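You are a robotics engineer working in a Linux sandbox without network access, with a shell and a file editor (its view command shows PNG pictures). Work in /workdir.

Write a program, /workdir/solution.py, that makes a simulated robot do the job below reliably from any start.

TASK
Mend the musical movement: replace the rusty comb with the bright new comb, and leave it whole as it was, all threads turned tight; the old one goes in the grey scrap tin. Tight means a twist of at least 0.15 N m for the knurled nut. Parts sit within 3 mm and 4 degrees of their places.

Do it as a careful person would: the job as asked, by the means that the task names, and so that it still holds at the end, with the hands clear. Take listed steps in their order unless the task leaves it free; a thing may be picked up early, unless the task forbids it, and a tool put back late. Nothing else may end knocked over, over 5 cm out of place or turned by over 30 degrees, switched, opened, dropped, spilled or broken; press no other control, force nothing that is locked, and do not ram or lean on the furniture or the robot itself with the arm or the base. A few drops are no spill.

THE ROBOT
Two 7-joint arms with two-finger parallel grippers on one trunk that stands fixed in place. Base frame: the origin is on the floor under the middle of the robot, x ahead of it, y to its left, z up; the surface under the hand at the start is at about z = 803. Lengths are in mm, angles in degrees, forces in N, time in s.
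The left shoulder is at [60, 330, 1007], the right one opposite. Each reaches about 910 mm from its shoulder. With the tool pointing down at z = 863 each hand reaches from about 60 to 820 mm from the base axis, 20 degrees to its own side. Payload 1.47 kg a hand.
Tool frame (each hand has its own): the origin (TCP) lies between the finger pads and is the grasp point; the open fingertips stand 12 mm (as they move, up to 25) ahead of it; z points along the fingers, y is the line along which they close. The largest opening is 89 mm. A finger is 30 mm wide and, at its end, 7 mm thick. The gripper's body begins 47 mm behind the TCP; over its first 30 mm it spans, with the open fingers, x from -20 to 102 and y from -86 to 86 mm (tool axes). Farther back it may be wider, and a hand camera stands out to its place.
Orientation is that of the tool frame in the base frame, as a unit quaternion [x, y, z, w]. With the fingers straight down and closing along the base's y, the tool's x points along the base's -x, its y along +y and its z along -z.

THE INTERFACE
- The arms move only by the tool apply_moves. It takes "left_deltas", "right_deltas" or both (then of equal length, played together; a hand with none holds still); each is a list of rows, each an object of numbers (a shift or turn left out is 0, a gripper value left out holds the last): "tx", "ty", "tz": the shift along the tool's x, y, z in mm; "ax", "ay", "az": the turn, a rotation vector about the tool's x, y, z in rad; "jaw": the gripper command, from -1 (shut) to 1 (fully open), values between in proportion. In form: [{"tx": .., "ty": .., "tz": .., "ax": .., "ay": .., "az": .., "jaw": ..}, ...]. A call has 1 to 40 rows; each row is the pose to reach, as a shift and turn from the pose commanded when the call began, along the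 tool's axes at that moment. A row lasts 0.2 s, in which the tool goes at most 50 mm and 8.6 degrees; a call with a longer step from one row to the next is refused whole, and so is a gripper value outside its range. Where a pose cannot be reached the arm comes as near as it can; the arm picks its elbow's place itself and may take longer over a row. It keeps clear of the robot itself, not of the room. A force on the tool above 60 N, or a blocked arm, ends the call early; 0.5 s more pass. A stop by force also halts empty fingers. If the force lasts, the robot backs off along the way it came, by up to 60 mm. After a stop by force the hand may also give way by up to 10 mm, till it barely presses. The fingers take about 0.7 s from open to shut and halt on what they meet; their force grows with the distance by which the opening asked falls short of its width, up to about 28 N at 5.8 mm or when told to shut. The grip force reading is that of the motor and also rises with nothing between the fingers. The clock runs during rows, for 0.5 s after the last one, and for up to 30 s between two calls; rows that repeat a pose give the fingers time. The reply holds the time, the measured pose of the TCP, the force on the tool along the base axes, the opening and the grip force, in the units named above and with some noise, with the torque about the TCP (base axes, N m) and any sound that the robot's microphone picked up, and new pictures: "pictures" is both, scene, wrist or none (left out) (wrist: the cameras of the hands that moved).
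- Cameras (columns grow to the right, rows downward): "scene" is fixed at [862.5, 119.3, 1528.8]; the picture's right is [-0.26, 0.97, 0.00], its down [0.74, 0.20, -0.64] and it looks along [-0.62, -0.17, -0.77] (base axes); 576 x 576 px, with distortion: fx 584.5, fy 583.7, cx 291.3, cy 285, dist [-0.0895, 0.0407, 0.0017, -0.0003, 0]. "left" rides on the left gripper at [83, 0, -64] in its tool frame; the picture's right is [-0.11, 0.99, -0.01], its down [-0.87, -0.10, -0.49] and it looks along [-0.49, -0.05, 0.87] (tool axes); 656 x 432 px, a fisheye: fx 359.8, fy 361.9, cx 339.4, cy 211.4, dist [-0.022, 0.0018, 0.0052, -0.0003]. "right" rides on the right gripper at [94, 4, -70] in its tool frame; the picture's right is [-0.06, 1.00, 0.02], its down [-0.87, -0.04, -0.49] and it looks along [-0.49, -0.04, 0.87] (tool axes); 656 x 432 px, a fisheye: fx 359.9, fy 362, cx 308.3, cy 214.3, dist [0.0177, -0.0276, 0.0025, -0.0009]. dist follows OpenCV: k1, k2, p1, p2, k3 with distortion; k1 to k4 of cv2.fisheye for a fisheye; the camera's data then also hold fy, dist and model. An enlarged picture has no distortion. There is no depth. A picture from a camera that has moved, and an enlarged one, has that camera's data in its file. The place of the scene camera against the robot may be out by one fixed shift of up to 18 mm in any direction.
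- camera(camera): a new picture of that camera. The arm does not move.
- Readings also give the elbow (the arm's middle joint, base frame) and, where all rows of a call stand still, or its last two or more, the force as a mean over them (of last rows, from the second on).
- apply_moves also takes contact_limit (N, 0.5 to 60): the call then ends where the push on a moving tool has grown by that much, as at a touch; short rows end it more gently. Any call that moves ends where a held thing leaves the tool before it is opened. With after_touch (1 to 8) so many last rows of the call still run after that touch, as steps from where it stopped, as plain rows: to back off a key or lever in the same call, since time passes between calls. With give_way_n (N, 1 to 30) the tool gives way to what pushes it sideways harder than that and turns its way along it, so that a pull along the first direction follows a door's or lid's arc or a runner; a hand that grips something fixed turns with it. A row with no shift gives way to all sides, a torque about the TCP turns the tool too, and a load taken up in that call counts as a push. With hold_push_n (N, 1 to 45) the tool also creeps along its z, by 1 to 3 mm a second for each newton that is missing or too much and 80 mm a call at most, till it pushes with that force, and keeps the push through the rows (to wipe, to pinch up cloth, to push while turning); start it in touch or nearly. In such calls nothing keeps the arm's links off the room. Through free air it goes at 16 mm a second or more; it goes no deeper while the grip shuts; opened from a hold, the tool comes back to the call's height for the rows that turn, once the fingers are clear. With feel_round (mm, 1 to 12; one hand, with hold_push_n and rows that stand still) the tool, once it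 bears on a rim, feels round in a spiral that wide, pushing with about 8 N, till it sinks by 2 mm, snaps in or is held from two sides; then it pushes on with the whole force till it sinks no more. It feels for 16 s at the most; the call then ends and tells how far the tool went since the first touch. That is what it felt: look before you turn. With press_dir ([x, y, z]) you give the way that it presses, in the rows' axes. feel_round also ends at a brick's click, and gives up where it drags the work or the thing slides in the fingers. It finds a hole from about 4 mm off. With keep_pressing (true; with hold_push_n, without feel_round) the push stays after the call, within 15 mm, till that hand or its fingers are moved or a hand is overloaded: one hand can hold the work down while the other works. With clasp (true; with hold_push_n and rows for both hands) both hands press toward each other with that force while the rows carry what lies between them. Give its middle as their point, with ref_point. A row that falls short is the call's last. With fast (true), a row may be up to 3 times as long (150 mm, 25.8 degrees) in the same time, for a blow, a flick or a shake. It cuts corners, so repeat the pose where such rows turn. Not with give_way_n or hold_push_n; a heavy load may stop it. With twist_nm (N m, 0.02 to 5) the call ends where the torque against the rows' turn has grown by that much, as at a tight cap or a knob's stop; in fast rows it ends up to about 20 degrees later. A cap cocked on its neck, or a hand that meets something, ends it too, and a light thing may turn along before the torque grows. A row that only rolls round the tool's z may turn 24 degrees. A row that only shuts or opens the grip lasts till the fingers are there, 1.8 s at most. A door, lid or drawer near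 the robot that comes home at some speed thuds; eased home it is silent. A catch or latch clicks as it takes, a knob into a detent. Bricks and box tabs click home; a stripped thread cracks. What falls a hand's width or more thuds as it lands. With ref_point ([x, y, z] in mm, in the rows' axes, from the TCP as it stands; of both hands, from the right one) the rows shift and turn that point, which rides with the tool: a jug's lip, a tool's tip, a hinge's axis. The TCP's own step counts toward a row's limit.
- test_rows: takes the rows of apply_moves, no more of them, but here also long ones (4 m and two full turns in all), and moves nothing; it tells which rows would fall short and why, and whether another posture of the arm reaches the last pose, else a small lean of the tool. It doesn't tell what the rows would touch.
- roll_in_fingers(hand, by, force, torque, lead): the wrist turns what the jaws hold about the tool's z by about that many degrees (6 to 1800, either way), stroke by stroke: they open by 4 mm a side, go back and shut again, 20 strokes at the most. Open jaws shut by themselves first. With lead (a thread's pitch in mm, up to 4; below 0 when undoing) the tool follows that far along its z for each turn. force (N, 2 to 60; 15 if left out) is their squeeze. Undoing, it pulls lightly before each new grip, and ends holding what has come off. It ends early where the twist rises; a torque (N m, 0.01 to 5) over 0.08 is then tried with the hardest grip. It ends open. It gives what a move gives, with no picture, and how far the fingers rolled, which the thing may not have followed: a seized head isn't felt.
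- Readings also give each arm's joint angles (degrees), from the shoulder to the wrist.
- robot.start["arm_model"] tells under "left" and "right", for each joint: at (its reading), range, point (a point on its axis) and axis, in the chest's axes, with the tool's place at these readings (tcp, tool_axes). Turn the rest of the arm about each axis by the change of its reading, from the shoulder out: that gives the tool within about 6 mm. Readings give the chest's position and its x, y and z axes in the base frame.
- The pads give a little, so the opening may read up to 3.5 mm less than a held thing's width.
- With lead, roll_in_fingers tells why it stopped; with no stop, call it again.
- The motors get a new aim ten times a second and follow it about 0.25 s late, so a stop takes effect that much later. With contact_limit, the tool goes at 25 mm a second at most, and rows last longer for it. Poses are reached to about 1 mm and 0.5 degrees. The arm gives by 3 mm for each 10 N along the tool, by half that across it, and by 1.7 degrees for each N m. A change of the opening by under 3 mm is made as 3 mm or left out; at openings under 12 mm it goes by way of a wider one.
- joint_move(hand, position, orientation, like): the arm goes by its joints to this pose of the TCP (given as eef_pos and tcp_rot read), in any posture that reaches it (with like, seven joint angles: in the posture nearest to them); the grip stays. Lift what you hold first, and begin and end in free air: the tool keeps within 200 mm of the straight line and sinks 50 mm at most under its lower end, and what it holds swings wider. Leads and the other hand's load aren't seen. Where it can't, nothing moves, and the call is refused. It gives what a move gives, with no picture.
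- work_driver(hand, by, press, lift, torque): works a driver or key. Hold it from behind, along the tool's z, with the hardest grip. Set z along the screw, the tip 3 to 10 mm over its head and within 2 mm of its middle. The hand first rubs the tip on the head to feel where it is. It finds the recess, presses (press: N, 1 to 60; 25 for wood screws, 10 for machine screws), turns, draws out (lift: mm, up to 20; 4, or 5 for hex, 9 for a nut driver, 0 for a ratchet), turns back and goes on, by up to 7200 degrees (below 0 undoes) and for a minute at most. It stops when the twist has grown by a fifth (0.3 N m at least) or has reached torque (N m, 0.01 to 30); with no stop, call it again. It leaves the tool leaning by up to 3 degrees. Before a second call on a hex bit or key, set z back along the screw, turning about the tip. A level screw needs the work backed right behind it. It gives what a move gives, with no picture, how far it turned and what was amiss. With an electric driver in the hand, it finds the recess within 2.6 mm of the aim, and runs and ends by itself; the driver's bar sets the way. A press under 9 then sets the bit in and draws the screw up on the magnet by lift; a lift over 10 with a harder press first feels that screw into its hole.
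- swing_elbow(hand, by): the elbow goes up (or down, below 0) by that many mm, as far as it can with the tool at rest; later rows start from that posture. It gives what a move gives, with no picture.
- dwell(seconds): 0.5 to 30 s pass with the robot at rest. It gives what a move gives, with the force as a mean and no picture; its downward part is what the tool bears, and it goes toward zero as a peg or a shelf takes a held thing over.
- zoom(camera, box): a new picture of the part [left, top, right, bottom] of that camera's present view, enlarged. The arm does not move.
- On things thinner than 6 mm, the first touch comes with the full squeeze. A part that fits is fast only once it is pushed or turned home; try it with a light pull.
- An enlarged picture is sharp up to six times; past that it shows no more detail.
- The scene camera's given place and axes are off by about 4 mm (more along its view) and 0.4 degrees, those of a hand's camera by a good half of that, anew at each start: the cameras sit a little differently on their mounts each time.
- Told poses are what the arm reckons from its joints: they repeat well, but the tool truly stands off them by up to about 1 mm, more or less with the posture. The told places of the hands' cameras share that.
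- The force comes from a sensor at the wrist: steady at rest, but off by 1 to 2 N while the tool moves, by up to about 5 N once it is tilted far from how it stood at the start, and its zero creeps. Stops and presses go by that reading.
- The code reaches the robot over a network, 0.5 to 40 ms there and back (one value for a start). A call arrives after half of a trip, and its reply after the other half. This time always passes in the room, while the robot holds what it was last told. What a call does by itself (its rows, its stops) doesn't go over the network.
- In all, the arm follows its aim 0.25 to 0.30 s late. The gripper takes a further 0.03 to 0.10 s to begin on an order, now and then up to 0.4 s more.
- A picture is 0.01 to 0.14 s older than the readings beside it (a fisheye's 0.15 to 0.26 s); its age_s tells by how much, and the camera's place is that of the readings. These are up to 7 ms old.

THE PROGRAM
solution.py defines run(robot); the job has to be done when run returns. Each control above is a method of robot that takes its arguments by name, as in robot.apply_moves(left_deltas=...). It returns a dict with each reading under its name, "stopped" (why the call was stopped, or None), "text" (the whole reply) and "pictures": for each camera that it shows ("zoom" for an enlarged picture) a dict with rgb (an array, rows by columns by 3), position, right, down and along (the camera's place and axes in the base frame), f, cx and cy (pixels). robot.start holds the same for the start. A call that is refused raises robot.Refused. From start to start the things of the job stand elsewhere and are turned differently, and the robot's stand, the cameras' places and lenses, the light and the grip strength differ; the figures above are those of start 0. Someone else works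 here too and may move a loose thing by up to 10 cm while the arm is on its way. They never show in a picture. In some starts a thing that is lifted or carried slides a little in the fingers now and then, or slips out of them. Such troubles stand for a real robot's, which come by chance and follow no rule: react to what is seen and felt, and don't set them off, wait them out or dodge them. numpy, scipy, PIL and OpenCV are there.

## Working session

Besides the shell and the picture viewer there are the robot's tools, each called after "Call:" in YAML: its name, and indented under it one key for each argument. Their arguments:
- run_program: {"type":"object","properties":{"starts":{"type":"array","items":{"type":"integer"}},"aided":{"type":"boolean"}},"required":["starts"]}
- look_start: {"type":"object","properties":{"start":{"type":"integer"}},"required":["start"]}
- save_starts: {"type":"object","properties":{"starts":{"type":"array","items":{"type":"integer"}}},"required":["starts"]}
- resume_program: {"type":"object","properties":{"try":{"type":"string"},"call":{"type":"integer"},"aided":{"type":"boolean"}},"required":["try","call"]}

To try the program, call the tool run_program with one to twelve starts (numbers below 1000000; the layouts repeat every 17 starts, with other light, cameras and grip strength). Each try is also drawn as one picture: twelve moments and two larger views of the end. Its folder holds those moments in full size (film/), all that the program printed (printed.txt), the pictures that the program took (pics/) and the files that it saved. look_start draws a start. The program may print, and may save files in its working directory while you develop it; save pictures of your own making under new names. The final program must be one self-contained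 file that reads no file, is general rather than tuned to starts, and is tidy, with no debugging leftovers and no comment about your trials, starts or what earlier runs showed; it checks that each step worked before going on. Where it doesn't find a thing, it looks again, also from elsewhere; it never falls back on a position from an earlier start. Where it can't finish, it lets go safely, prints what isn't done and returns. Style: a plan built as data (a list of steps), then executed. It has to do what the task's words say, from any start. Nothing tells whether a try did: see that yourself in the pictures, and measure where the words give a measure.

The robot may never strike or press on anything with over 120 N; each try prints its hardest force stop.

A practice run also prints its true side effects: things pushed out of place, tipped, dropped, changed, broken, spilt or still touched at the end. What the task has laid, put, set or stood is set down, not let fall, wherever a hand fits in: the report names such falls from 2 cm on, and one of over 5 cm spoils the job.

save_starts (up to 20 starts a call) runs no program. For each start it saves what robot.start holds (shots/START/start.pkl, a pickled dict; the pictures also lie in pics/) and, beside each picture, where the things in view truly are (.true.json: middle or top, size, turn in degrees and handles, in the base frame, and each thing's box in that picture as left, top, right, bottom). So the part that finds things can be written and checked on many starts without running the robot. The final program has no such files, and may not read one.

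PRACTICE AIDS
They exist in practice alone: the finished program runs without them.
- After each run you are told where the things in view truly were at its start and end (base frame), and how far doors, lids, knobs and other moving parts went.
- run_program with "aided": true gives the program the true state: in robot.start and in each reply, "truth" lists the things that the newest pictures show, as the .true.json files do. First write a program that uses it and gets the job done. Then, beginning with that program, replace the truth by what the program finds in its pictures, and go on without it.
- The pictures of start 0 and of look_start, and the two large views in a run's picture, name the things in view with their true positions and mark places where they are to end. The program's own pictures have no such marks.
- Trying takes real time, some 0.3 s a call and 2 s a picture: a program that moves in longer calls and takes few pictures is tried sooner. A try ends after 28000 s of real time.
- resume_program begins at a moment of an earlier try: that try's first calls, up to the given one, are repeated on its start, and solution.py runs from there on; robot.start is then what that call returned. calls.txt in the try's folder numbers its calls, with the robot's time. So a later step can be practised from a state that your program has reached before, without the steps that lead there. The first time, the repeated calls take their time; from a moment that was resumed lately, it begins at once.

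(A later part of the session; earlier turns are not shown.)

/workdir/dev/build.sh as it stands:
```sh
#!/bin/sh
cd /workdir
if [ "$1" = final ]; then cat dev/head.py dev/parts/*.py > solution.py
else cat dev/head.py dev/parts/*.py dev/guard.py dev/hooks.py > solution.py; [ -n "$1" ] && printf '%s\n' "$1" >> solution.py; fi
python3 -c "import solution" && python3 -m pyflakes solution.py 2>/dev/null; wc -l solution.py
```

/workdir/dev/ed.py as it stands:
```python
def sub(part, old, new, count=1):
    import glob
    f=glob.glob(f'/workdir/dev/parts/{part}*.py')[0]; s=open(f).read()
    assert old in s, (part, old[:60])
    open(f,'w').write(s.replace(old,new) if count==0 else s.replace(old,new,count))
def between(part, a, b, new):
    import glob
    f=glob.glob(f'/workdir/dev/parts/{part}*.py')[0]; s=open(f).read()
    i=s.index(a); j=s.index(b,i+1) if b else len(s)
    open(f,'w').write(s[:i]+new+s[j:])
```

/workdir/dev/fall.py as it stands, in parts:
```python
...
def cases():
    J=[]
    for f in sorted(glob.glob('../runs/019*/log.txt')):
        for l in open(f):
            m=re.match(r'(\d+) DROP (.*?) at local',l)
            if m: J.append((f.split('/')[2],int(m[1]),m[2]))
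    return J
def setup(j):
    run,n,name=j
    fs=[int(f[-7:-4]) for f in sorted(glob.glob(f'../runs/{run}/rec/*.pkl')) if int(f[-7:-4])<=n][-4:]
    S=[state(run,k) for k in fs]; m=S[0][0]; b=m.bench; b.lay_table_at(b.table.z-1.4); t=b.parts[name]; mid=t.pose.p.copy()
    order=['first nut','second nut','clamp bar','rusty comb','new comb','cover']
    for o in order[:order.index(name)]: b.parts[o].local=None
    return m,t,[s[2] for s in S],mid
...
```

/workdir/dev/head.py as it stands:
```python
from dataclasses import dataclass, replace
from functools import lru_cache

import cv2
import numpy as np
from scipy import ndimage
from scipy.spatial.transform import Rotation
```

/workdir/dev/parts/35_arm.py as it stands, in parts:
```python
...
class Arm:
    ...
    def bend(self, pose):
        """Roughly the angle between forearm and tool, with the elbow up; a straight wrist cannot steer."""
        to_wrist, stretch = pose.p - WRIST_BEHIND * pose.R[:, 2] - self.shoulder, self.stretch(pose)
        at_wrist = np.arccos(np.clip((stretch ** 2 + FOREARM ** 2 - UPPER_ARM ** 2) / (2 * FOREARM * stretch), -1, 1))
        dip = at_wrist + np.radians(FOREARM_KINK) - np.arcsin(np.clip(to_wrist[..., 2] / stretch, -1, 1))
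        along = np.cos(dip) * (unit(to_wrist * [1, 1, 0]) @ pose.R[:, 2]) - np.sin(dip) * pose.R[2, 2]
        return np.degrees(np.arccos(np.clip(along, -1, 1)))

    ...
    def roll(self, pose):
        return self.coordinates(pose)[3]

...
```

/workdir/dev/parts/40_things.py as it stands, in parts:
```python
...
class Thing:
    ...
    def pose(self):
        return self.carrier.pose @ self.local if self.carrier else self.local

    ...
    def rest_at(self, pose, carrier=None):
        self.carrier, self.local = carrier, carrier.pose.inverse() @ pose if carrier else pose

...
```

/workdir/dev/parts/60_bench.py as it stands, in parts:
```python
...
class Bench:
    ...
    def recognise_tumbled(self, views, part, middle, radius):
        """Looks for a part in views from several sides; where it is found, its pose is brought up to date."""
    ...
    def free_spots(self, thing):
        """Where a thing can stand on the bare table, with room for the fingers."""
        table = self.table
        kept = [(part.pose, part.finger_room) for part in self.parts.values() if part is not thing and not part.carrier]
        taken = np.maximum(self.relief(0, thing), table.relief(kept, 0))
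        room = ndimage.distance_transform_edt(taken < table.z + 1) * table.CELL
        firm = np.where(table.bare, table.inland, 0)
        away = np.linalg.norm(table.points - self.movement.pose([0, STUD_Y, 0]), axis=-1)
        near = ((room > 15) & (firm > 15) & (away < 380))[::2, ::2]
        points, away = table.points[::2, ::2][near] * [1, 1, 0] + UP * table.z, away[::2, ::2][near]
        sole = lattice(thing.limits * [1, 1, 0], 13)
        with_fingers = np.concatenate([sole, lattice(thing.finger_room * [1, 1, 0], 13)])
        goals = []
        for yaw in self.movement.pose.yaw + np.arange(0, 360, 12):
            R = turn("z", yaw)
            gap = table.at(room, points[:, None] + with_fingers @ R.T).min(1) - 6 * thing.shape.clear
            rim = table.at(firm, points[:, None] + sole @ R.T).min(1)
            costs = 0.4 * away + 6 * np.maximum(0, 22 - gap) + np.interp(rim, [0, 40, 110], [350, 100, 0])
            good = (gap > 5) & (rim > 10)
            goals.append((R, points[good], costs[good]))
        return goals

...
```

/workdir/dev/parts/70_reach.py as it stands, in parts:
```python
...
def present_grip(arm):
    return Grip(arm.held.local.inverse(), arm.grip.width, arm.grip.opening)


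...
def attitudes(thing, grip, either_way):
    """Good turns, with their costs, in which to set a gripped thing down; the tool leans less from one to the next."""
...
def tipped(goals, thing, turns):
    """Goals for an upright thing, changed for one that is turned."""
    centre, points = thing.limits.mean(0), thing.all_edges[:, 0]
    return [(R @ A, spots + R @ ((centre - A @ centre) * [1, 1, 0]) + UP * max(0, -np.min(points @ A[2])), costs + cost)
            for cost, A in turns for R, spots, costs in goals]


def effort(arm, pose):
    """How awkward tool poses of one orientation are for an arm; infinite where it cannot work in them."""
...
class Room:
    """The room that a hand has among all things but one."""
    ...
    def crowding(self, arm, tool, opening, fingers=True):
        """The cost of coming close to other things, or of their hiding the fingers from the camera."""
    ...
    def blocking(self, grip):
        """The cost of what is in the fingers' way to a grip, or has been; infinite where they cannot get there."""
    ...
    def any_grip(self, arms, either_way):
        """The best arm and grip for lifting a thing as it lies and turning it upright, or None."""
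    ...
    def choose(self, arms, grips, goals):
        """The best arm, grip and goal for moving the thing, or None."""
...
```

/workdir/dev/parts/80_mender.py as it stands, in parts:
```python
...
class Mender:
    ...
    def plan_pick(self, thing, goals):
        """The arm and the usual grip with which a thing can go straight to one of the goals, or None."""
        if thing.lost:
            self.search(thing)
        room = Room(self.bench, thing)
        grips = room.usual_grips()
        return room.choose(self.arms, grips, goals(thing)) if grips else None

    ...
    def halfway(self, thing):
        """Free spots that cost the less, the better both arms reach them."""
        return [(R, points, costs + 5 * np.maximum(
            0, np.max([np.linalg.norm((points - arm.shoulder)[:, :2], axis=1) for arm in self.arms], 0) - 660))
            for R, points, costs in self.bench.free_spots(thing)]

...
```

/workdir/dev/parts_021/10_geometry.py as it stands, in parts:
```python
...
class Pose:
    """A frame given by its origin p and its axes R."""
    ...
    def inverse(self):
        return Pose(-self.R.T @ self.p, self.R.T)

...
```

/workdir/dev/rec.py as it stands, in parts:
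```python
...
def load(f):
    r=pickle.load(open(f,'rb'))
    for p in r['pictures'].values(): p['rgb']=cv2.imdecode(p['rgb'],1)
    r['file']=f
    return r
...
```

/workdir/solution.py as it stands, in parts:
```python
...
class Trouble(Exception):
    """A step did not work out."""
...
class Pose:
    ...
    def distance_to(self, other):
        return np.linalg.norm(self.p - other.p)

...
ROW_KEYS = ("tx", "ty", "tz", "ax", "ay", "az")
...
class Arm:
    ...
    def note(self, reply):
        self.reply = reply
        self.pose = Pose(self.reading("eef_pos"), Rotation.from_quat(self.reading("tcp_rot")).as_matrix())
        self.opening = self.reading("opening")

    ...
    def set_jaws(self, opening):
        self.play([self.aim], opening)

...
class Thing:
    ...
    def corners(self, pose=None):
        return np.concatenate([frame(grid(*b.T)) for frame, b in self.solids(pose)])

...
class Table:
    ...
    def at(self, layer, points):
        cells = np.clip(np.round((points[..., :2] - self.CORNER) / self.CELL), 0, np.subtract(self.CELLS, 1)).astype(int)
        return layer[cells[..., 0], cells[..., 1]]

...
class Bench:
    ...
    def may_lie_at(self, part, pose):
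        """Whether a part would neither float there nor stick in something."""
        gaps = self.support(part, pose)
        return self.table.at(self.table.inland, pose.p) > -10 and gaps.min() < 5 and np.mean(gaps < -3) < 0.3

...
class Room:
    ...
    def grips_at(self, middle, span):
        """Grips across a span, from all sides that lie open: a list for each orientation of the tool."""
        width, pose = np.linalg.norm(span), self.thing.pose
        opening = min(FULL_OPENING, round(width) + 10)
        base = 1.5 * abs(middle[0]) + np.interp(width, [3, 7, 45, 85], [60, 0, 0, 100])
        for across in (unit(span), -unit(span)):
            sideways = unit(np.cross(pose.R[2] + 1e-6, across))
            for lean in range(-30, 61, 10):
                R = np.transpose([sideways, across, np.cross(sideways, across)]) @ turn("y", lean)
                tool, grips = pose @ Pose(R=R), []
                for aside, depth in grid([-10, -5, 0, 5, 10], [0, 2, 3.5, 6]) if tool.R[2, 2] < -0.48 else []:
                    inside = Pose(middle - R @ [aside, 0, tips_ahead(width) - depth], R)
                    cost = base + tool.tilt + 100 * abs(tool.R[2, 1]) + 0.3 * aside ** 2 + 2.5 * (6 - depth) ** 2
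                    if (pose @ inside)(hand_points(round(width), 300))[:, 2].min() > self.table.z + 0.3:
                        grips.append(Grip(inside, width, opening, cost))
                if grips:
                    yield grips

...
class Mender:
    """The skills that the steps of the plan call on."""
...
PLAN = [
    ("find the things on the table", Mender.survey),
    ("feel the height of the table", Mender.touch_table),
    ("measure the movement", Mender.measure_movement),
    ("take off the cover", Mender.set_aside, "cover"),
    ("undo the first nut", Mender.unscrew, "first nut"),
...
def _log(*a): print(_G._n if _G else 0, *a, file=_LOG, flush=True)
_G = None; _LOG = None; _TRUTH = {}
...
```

```bash
cd /workdir/dev; cat drops.py; cat > plan_t.py <<'E'
from fall import *
import os
def found(j):
    m,t,V,mid=setup(j); return (t.pose.p,t.pose.R) if m.bench.recognise_tumbled(V,t,mid,95) else None
def go(a):
    j,p=a; m,t,V,mid=setup(j); b=m.bench; t.rest_at(Pose(*p)); t0=time.time()
    for arm in m.arms: arm.held=None
    loc=b.movement.pose.inverse()(t.middle)
    o=f'{j[0][-3:]} {j[1]} {j[2]:10s} at {loc.round()} tilt {np.degrees(np.arccos(t.pose.R[2,2])):.0f}: '
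    if m.plan_pick(t,m.halfway): return o+f'usual {time.time()-t0:.0f}s'
    ew='rusty' in j[2]; room=Room(b,t); r=room.any_grip(m.arms,ew)
    if not r: return o+f'NONE {time.time()-t0:.0f}s'
    arm,g=r; tool=t.pose@g.tool
    o+=f'{arm.side[0]} w{g.width:.0f} c{g.cost:.0f} blk{room.blocking(g):.0f} crowd{room.crowding(arm,tool,g.opening,False):.0f} eff{effort(arm,tool):.0f} lean{np.degrees(np.arcsin(tool.R[2,0])):.0f} side{np.degrees(np.arcsin(tool.R[2,1])):.0f} {time.time()-t0:.0f}s'
    arm.pose=tool; t.rest_at(t.pose,arm); arm.held=t; arm.grip=g; room=Room(b,t)
    c=room.choose([arm],[present_grip(arm)],tipped(m.halfway(t),t,attitudes(t,g,ew)))
    if not c: return o+' NO GOAL'
    tool=c[2]@g.tool
    return o+f' -> tilt {np.degrees(np.arccos(c[2].R[2,2])):.0f} lean{np.degrees(np.arcsin(tool.R[2,0])):.0f} side{np.degrees(np.arcsin(tool.R[2,1])):.0f} roll{arm.roll(tool):.0f} bend{arm.bend(tool):.0f} crowd{room.crowding(arm,tool,g.opening):.0f} {time.time()-t0:.0f}s'
if __name__=='__main__':
    with Pool(2) as P:
        if not os.path.exists('found.pkl'): J=cases(); pickle.dump(list(zip(J,P.map(found,J,1))),open('found.pkl','wb'))
        F=[a for a in pickle.load(open('found.pkl','rb')) if a[1] and any(k in f'{a[0][0]} {a[0][1]} {a[0][2]}' for k in sys.argv[1:])]
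        print('\n'.join(P.map(go,F,1)))
E
time python3 plan_t.py 019
```

```text
# ======== drop experiment
_rng = np.random.default_rng()
def _views(m, arm, p):
    arm.set_jaws(FULL_OPENING); p = np.r_[p[:2], m.bench.table.z + 20]
    for roll, lean in ((0, 30), (-90, 0), (0, 52), (90, 0)):
        m.travel(arm, arm.drawn_in(arm.facing(p, 230, roll, lean)))
        arm.look(p + grid([-95, 95], [-95, 95], [0]))
def _drop(m, name, goals, back=False):
    b = m.bench; t = b.parts[name]; goals = getattr(m, goals, None) or getattr(b, goals)
    arm = m.take(t, goals); _, grip, goal = choose(b, t, [arm], [(0, t.local.inverse())], goals(t))
    got = []; f = arm.follow; arm.follow = lambda poses: got.extend(poses); m.travel(arm, goal @ grip); del arm.follow
    d = _rng.uniform(20, 85); ref = got[-1] if back else got[0]
    ks = [k for k, q in enumerate(got) if (np.linalg.norm((q.p - ref.p)[:2]) > d) != back]; k = ks[0] if ks else len(got) - 4
    k = max(k, 2); got = (got + [got[-1]] * 3)[:k + 3]
    rows = []
    for i, pose in enumerate(got[:40]):
        s = arm.aim.inverse() @ pose; rows.append(dict(zip(ROW_KEYS, np.r_[s.p, Rotation.from_matrix(s.R).as_rotvec()].round(5).tolist())))
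    rows[min(k - 1, 39)]['jaw'] = 0.3
    arm.note(arm.robot.apply_moves(**{arm.side + '_deltas': rows})); arm.aim = got[:40][-1]
    at = (got[k] @ t.local); arm.held = None; t.rest_at(level([*at.p[:2], b.table.z], at.yaw))
    _G.tag = 'fallen ' + name; _views(m, arm, at.p)
    ts = [x for x in _G.truth or [] if name.split()[-1] in x['name'] and 'foot_top_z' in x and 'walnut' not in x['name']]
    _log('DROP', name, 'at local', b.movement.pose.inverse()(at.p).round(), [(x['name'], b.movement.pose.inverse()(x['centre']).round().tolist(), x['tilt']) for x in ts])
ATTEMPTS = 1
PLAN = PLAN[:5] + [('drop', _drop, 'first nut', 'parking'), PLAN[6], ('drop', _drop, 'second nut', 'parking'), ('drop', _drop, 'clamp bar', 'parking'),
    ('drop', _drop, 'rusty comb', 'spots_in_tin'), ('drop', _drop, 'new comb', 'seats', True), ('drop', _drop, 'cover', 'seats', True)]multiprocessing.pool.RemoteTraceback: 
"""
Traceback (most recent call last):
  File "/workdir/dev/plan_t.py", line 16, in go
    c=room.choose([arm],[present_grip(arm)],tipped(m.halfway(t),t,attitudes(t,g,ew)))
                                                   ~~~~~~~~~^^^
  File "/workdir/dev/parts/80_mender.py", line 249, in halfway
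    for R, points, costs in self.bench.free_spots(thing)]
                            ~~~~~~~~~~~~~~~~~~~~~^^^^^^^
  File "/workdir/dev/parts/60_bench.py", line 272, in free_spots
    taken = np.maximum(self.relief(0, thing), table.relief(kept, 0))
                                              ~~~~~~~~~~~~^^^^^^^^^
  File "/workdir/dev/parts/50_table.py", line 77, in relief
    corners = frame(grid(*(limits + np.outer([-margin, margin], [1, 1, 0])).T))
TypeError: 'NoneType' object is not callable
"""

The above exception was the direct cause of the following exception:

Traceback (most recent call last):
  File "/workdir/dev/plan_t.py", line 24, in <module>
    print('\n'.join(P.map(go,F,1)))
                    ~~~~~^^^^^^^^
TypeError: 'NoneType' object is not callable

real	4m18.634s
user	8m27.697s
sys	0m3.540s
```

```bash
cd /workdir/dev; python3 - <<'E'
from ed import *
sub('60','kept = [(part.pose, part.finger_room) for part in self.parts.values() if part is not thing and not part.carrier]','kept = [(t.pose, t.finger_room) for t in self.things if t.shape.grip and t is not thing and not t.carrier]')
E
time python3 plan_t.py 019 | cut -c1-190
```

```text
119 108 first nut  at [ 54. -92.   5.] tilt 179: r w22 c49 blk0 crowd0 eff8 lean0 side-1 0s -> tilt 117 lean63 side0 roll-23 bend51 crowd0 0s
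119 183 second nut at [   8. -150.    5.] tilt 178: r w22 c52 blk0 crowd0 eff5 lean0 side-2 0s -> tilt 117 lean63 side0 roll-9 bend48 crowd0 0s
119 204 clamp bar  at [-13. -83.   4.] tilt 0: r w75 c91 blk0 crowd0 eff18 lean0 side0 0s -> tilt 0 lean0 side0 roll75 bend50 crowd0 1s
119 225 rusty comb at [ 4. -1. 42.] tilt 60: l w83 c244 blk92 crowd0 eff3 lean60 side0 2s -> tilt 0 lean0 side0 roll160 bend40 crowd0 3s
119 244 new comb   at [ 44. -76.  23.] tilt 9: r w21 c46 blk0 crowd0 eff11 lean0 side8 1s -> tilt 1 lean3 side0 roll-14 bend36 crowd0 1s
119 266 cover      at [-107.   -9.   66.] tilt 24: l w18 c1 blk0 crowd0 eff9 lean-0 side1 0s -> tilt 0 lean24 side0 roll77 bend65 crowd0 2s
125 120 first nut  at [ 89. -91.   7.] tilt 180: r w23 c23 blk0 crowd0 eff5 lean0 side0 0s -> tilt 132 lean48 side4 roll17 bend27 crowd0 1s
125 179 second nut at [ 88. -91.   7.] tilt 179: l w23 c170 blk0 crowd0 eff2 lean50 side0 0s -> tilt 99 lean-30 side0 roll125 bend33 crowd0 0s
125 197 clamp bar  at [-15. -83.   4.] tilt 0: l w78 c105 blk0 crowd0 eff25 lean0 side0 0s -> tilt 0 lean-0 side0 roll46 bend36 crowd0 1s
125 215 rusty comb at [130. -14.  28.] tilt 1: r w42 c17 blk0 crowd0 eff7 lean0 side-1 1s -> tilt 0 lean-0 side0 roll138 bend59 crowd0 1s
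125 235 new comb   at [  87. -137.   21.] tilt 85: l w85 c144 blk0 crowd0 eff51 lean-20 side-0 1s -> tilt 17 lean48 side0 roll-47 bend46 crowd0 1s
126 137 first nut  at [ 89. -79.   8.] tilt 178: r w23 c183 blk0 crowd0 eff5 lean60 side-2 0s -> tilt 91 lean-30 side0 roll127 bend33 crowd0 1s
126 220 second nut at [ 88. -78.   8.] tilt 176: l w23 c185 blk14 crowd0 eff6 lean60 side-3 0s -> tilt 87 lean-30 side-0 roll107 bend48 crowd0 0s
128 104 first nut  at [  8. -25.  64.] tilt 2: l w22 c4 blk0 crowd0 eff6 lean0 side2 1s -> tilt 0 lean0 side0 roll47 bend40 crowd0 1s
128 174 second nut at [ 16. -90.   7.] tilt 179: l w22 c180 blk0 crowd0 eff2 lean60 side0 0s -> tilt 89 lean-30 side0 roll121 bend36 crowd0 0s
128 194 clamp bar  at [ 56. -76.   4.] tilt 0: l w15 c117 blk38 crowd0 eff5 lean0 side0 1s -> tilt 0 lean0 side0 roll-153 bend41 crowd0 1s
128 215 rusty comb at [38.  0. 41.] tilt 60: l w20 c193 blk0 crowd0 eff8 lean-0 side60 1s -> tilt 1 lean-3 side0 roll46 bend43 crowd0 1s
128 257 cover      at [-96.  31.  64.] tilt 20: r w18 c18 blk0 crowd0 eff2 lean10 side0 0s -> tilt 0 lean30 side0 roll-59 bend44 crowd0 1s
130 106 first nut  at [ 50. -83.   7.] tilt 0: usual 0s
130 169 second nut at [ 51. -83.   7.] tilt 0: usual 0s
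130 211 rusty comb at [ 84. -18.  31.] tilt 13: r w21 c30 blk0 crowd0 eff7 lean10 side-2 1s -> tilt 1 lean-3 side0 roll-40 bend56 crowd0 1s
130 233 new comb   at [  52. -112.    6.] tilt 178: l w41 c46 blk0 crowd0 eff26 lean-20 side-2 0s -> tilt 96 lean63 side5 roll-6 bend54 crowd0 1s
131 114 first nut  at [-26. -23.  66.] tilt 3: l w23 c8 blk0 crowd0 eff6 lean0 side3 1s -> tilt 0 lean-0 side0 roll-9 bend51 crowd0 1s
131 174 second nut at [-116.  -35.    7.] tilt 0: usual 0s
131 192 clamp bar  at [   1. -111.    4.] tilt 0: usual 0s
131 210 rusty comb at [129. -40.  16.] tilt 16: r w41 c11 blk0 crowd0 eff8 lean10 side-1 1s -> tilt 3 lean-3 side0 roll-66 bend52 crowd0 1s
131 229 new comb   at [ 79. -36.  31.] tilt 12: r w21 c41 blk0 crowd0 eff13 lean10 side7 1s -> tilt 1 lean-0 side0 roll19 bend50 crowd0 1s
131 248 cover      at [-125.  -11.   62.] tilt 20: l w19 c14 blk0 crowd0 eff18 lean-0 side-5 0s -> tilt 1 lean-18 side0 roll-105 bend54 crowd0 1s
133 116 first nut  at [ 42. -77.   7.] tilt 0: usual 0s
133 181 second nut at [  18. -140.    6.] tilt 179: l w22 c50 blk0 crowd0 eff2 lean0 side-1 0s -> tilt 118 lean63 side0 roll9 bend49 crowd0 0s
133 241 new comb   at [115. -46.  16.] tilt 33: r w20 c178 blk72 crowd0 eff53 lean0 side33 0s -> tilt 1 lean-0 side0 roll-61 bend47 crowd0 1s
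133 262 cover      at [-101.   44.   62.] tilt 19: r w18 c14 blk0 crowd0 eff8 lean0 side-5 0s -> tilt 1 lean18 side0 roll66 bend64 crowd0 2s
134 125 first nut  at [ 43. -72.   6.] tilt 0: r w22 c30 blk0 crowd0 eff10 lean-0 side0 1s -> tilt 0 lean-0 side0 roll-11 bend46 crowd0 1s
134 213 second nut at [-37.  -4.  50.] tilt 17: l w22 c146 blk14 crowd0 eff9 lean20 side-3 3s -> tilt 0 lean36 side0 roll-43 bend31 crowd0 3s
134 232 clamp bar  at [  25. -106.    4.] tilt 0: usual 0s
134 250 rusty comb at [18. -0. 40.] tilt 146: l w81 c230 blk27 crowd0 eff13 lean20 side-0 3s -> tilt 180 lean54 side0 roll-22 bend42 crowd0 3s
134 270 new comb   at [  41. -120.   -0.] tilt 90: l w11 c0 blk0 crowd0 eff2 lean0 side0 0s -> tilt 36 lean0 side54 roll34 bend53 crowd0 1s
137 112 first nut  at [  -8. -144.    7.] tilt 179: l w23 c25 blk0 crowd0 eff3 lean-0 side1 0s -> tilt 118 lean63 side0 roll-3 bend48 crowd0 0s
137 198 second nut at [  -6. -143.    7.] tilt 179: l w23 c25 blk0 crowd0 eff1 lean0 side1 0s -> tilt 117 lean63 side0 roll-20 bend56 crowd0 0s
137 216 clamp bar  at [ 15. -84.   4.] tilt 0: l w77 c104 blk0 crowd0 eff29 lean0 side0 1s -> tilt 0 lean-0 side0 roll37 bend52 crowd0 1s
137 237 rusty comb at [21. -1. 44.] tilt 59: l w21 c216 blk0 crowd0 eff10 lean0 side-59 1s -> tilt 1 lean0 side0 roll136 bend48 crowd0 1s
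137 255 new comb   at [ 84. -95.  10.] tilt 10: l w21 c43 blk0 crowd0 eff14 lean-0 side-10 0s -> tilt 0 lean-0 side0 roll-39 bend57 crowd0 1s
137 276 cover      at [-48.   0.  77.] tilt 17: l w19 c12 blk0 crowd0 eff18 lean10 side1 1s -> tilt 1 lean-6 side0 roll-106 bend49 crowd0 2s
141 126 first nut  at [-27. -24.  65.] tilt 1: l w23 c2 blk0 crowd0 eff4 lean-0 side1 1s -> tilt 0 lean-0 side0 roll88 bend46 crowd0 1s
141 213 second nut at [-11. -30.  65.] tilt 1: l w23 c2 blk0 crowd0 eff4 lean-0 side-1 1s -> tilt 0 lean-0 side0 roll-79 bend53 crowd0 1s
real	0m23.188s
user	0m44.491s
sys	0m0.836s
```

```bash
cd /workdir/dev; python3 - <<'E'
from ed import *
sub('70','np.interp(width, [3, 7, 45, 85], [60, 0, 0, 100])','np.interp(width, [3, 7, 45, 79, 86], [60, 0, 0, 80, 400])')
sub('60','''        return self.table.at(self.table.inland, pose.p) > -10 and gaps.min() < 5 and np.mean(gaps < -3) < 0.3''','''        on_table = self.table.at(self.table.inland, pose.p) > -10 and part.corners(pose)[:, 2].min() > self.table.z - 8
        return on_table and gaps.min() < 5 and np.mean(gaps < -3) < 0.3''')
E
cat > drops.py <<'E'

# ======== drop injection
_rng = np.random.default_rng()
_STEPS = [p[0] for p in PLAN if p[1] in (Mender.set_aside, Mender.scrap, Mender.fit)]
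_TODO = set(_rng.choice(_STEPS, NDROP, replace=False))
_carry = Mender.carry_over
def _carry2(m, arm, goals):
    if _G.tag not in _TODO or arm.held.lost: return _carry(m, arm, goals)
    _TODO.discard(_G.tag); t = arm.held; b = m.bench
    got = []; arm.follow = lambda poses: got.extend(poses)
    try: _carry(m, arm, goals)
    finally: del arm.follow
    d = np.cumsum([0] + [a.distance_to(c) for a, c in zip(got, got[1:])])
    k = int(np.clip(np.searchsorted(d, _rng.uniform(0.1, 0.9) * d[-1]), 2, 36)); got = (got + [got[-1]] * 3)[:k + 2]
    rows = []
    for pose in got:
        s = arm.aim.inverse() @ pose; rows.append(dict(zip(ROW_KEYS, np.r_[s.p, Rotation.from_matrix(s.R).as_rotvec()].round(5).tolist())))
    rows[k - 1]['jaw'] = 2 * (t.width + 14) / 89 - 1
    arm.note(arm.robot.apply_moves(**{arm.side + '_deltas': rows})); arm.aim = arm.pose
    _log('DROP', t.name, 'at local', b.movement.pose.inverse()((got[k] @ t.local).p).round())
    arm.set_jaws(0)
    raise Trouble('not dropped')
Mender.carry_over = _carry2
E
sh build.sh 'CALLS, SECS, NDROP = 1400, 4200, 4'; cat drops.py >> ../solution.py; cat sumry.py
```

```text
1893 solution.py
import sys,glob,re
for f in sorted(glob.glob(f'/workdir/runs/{sys.argv[1]}*/log.txt')):
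    L=open(f).read().splitlines(); s=f.split('/')[3]
    low=[l.split()[-6] for l in L if ' lower ' in l]; tw=[l.split()[-1][:4] for l in L if ' twist ' in l]
    print(s,'L',int(s.split('start')[1])%17,'lower',' '.join(low),'tw',tw,'unseen',sum(' False ' in l for l in L),L[-1].split('END')[-1] if 'END' in L[-1] else 'NO END')
    for l in [l for l in L if 'TROUBLE' in l][:6]: print('     ',l)
```

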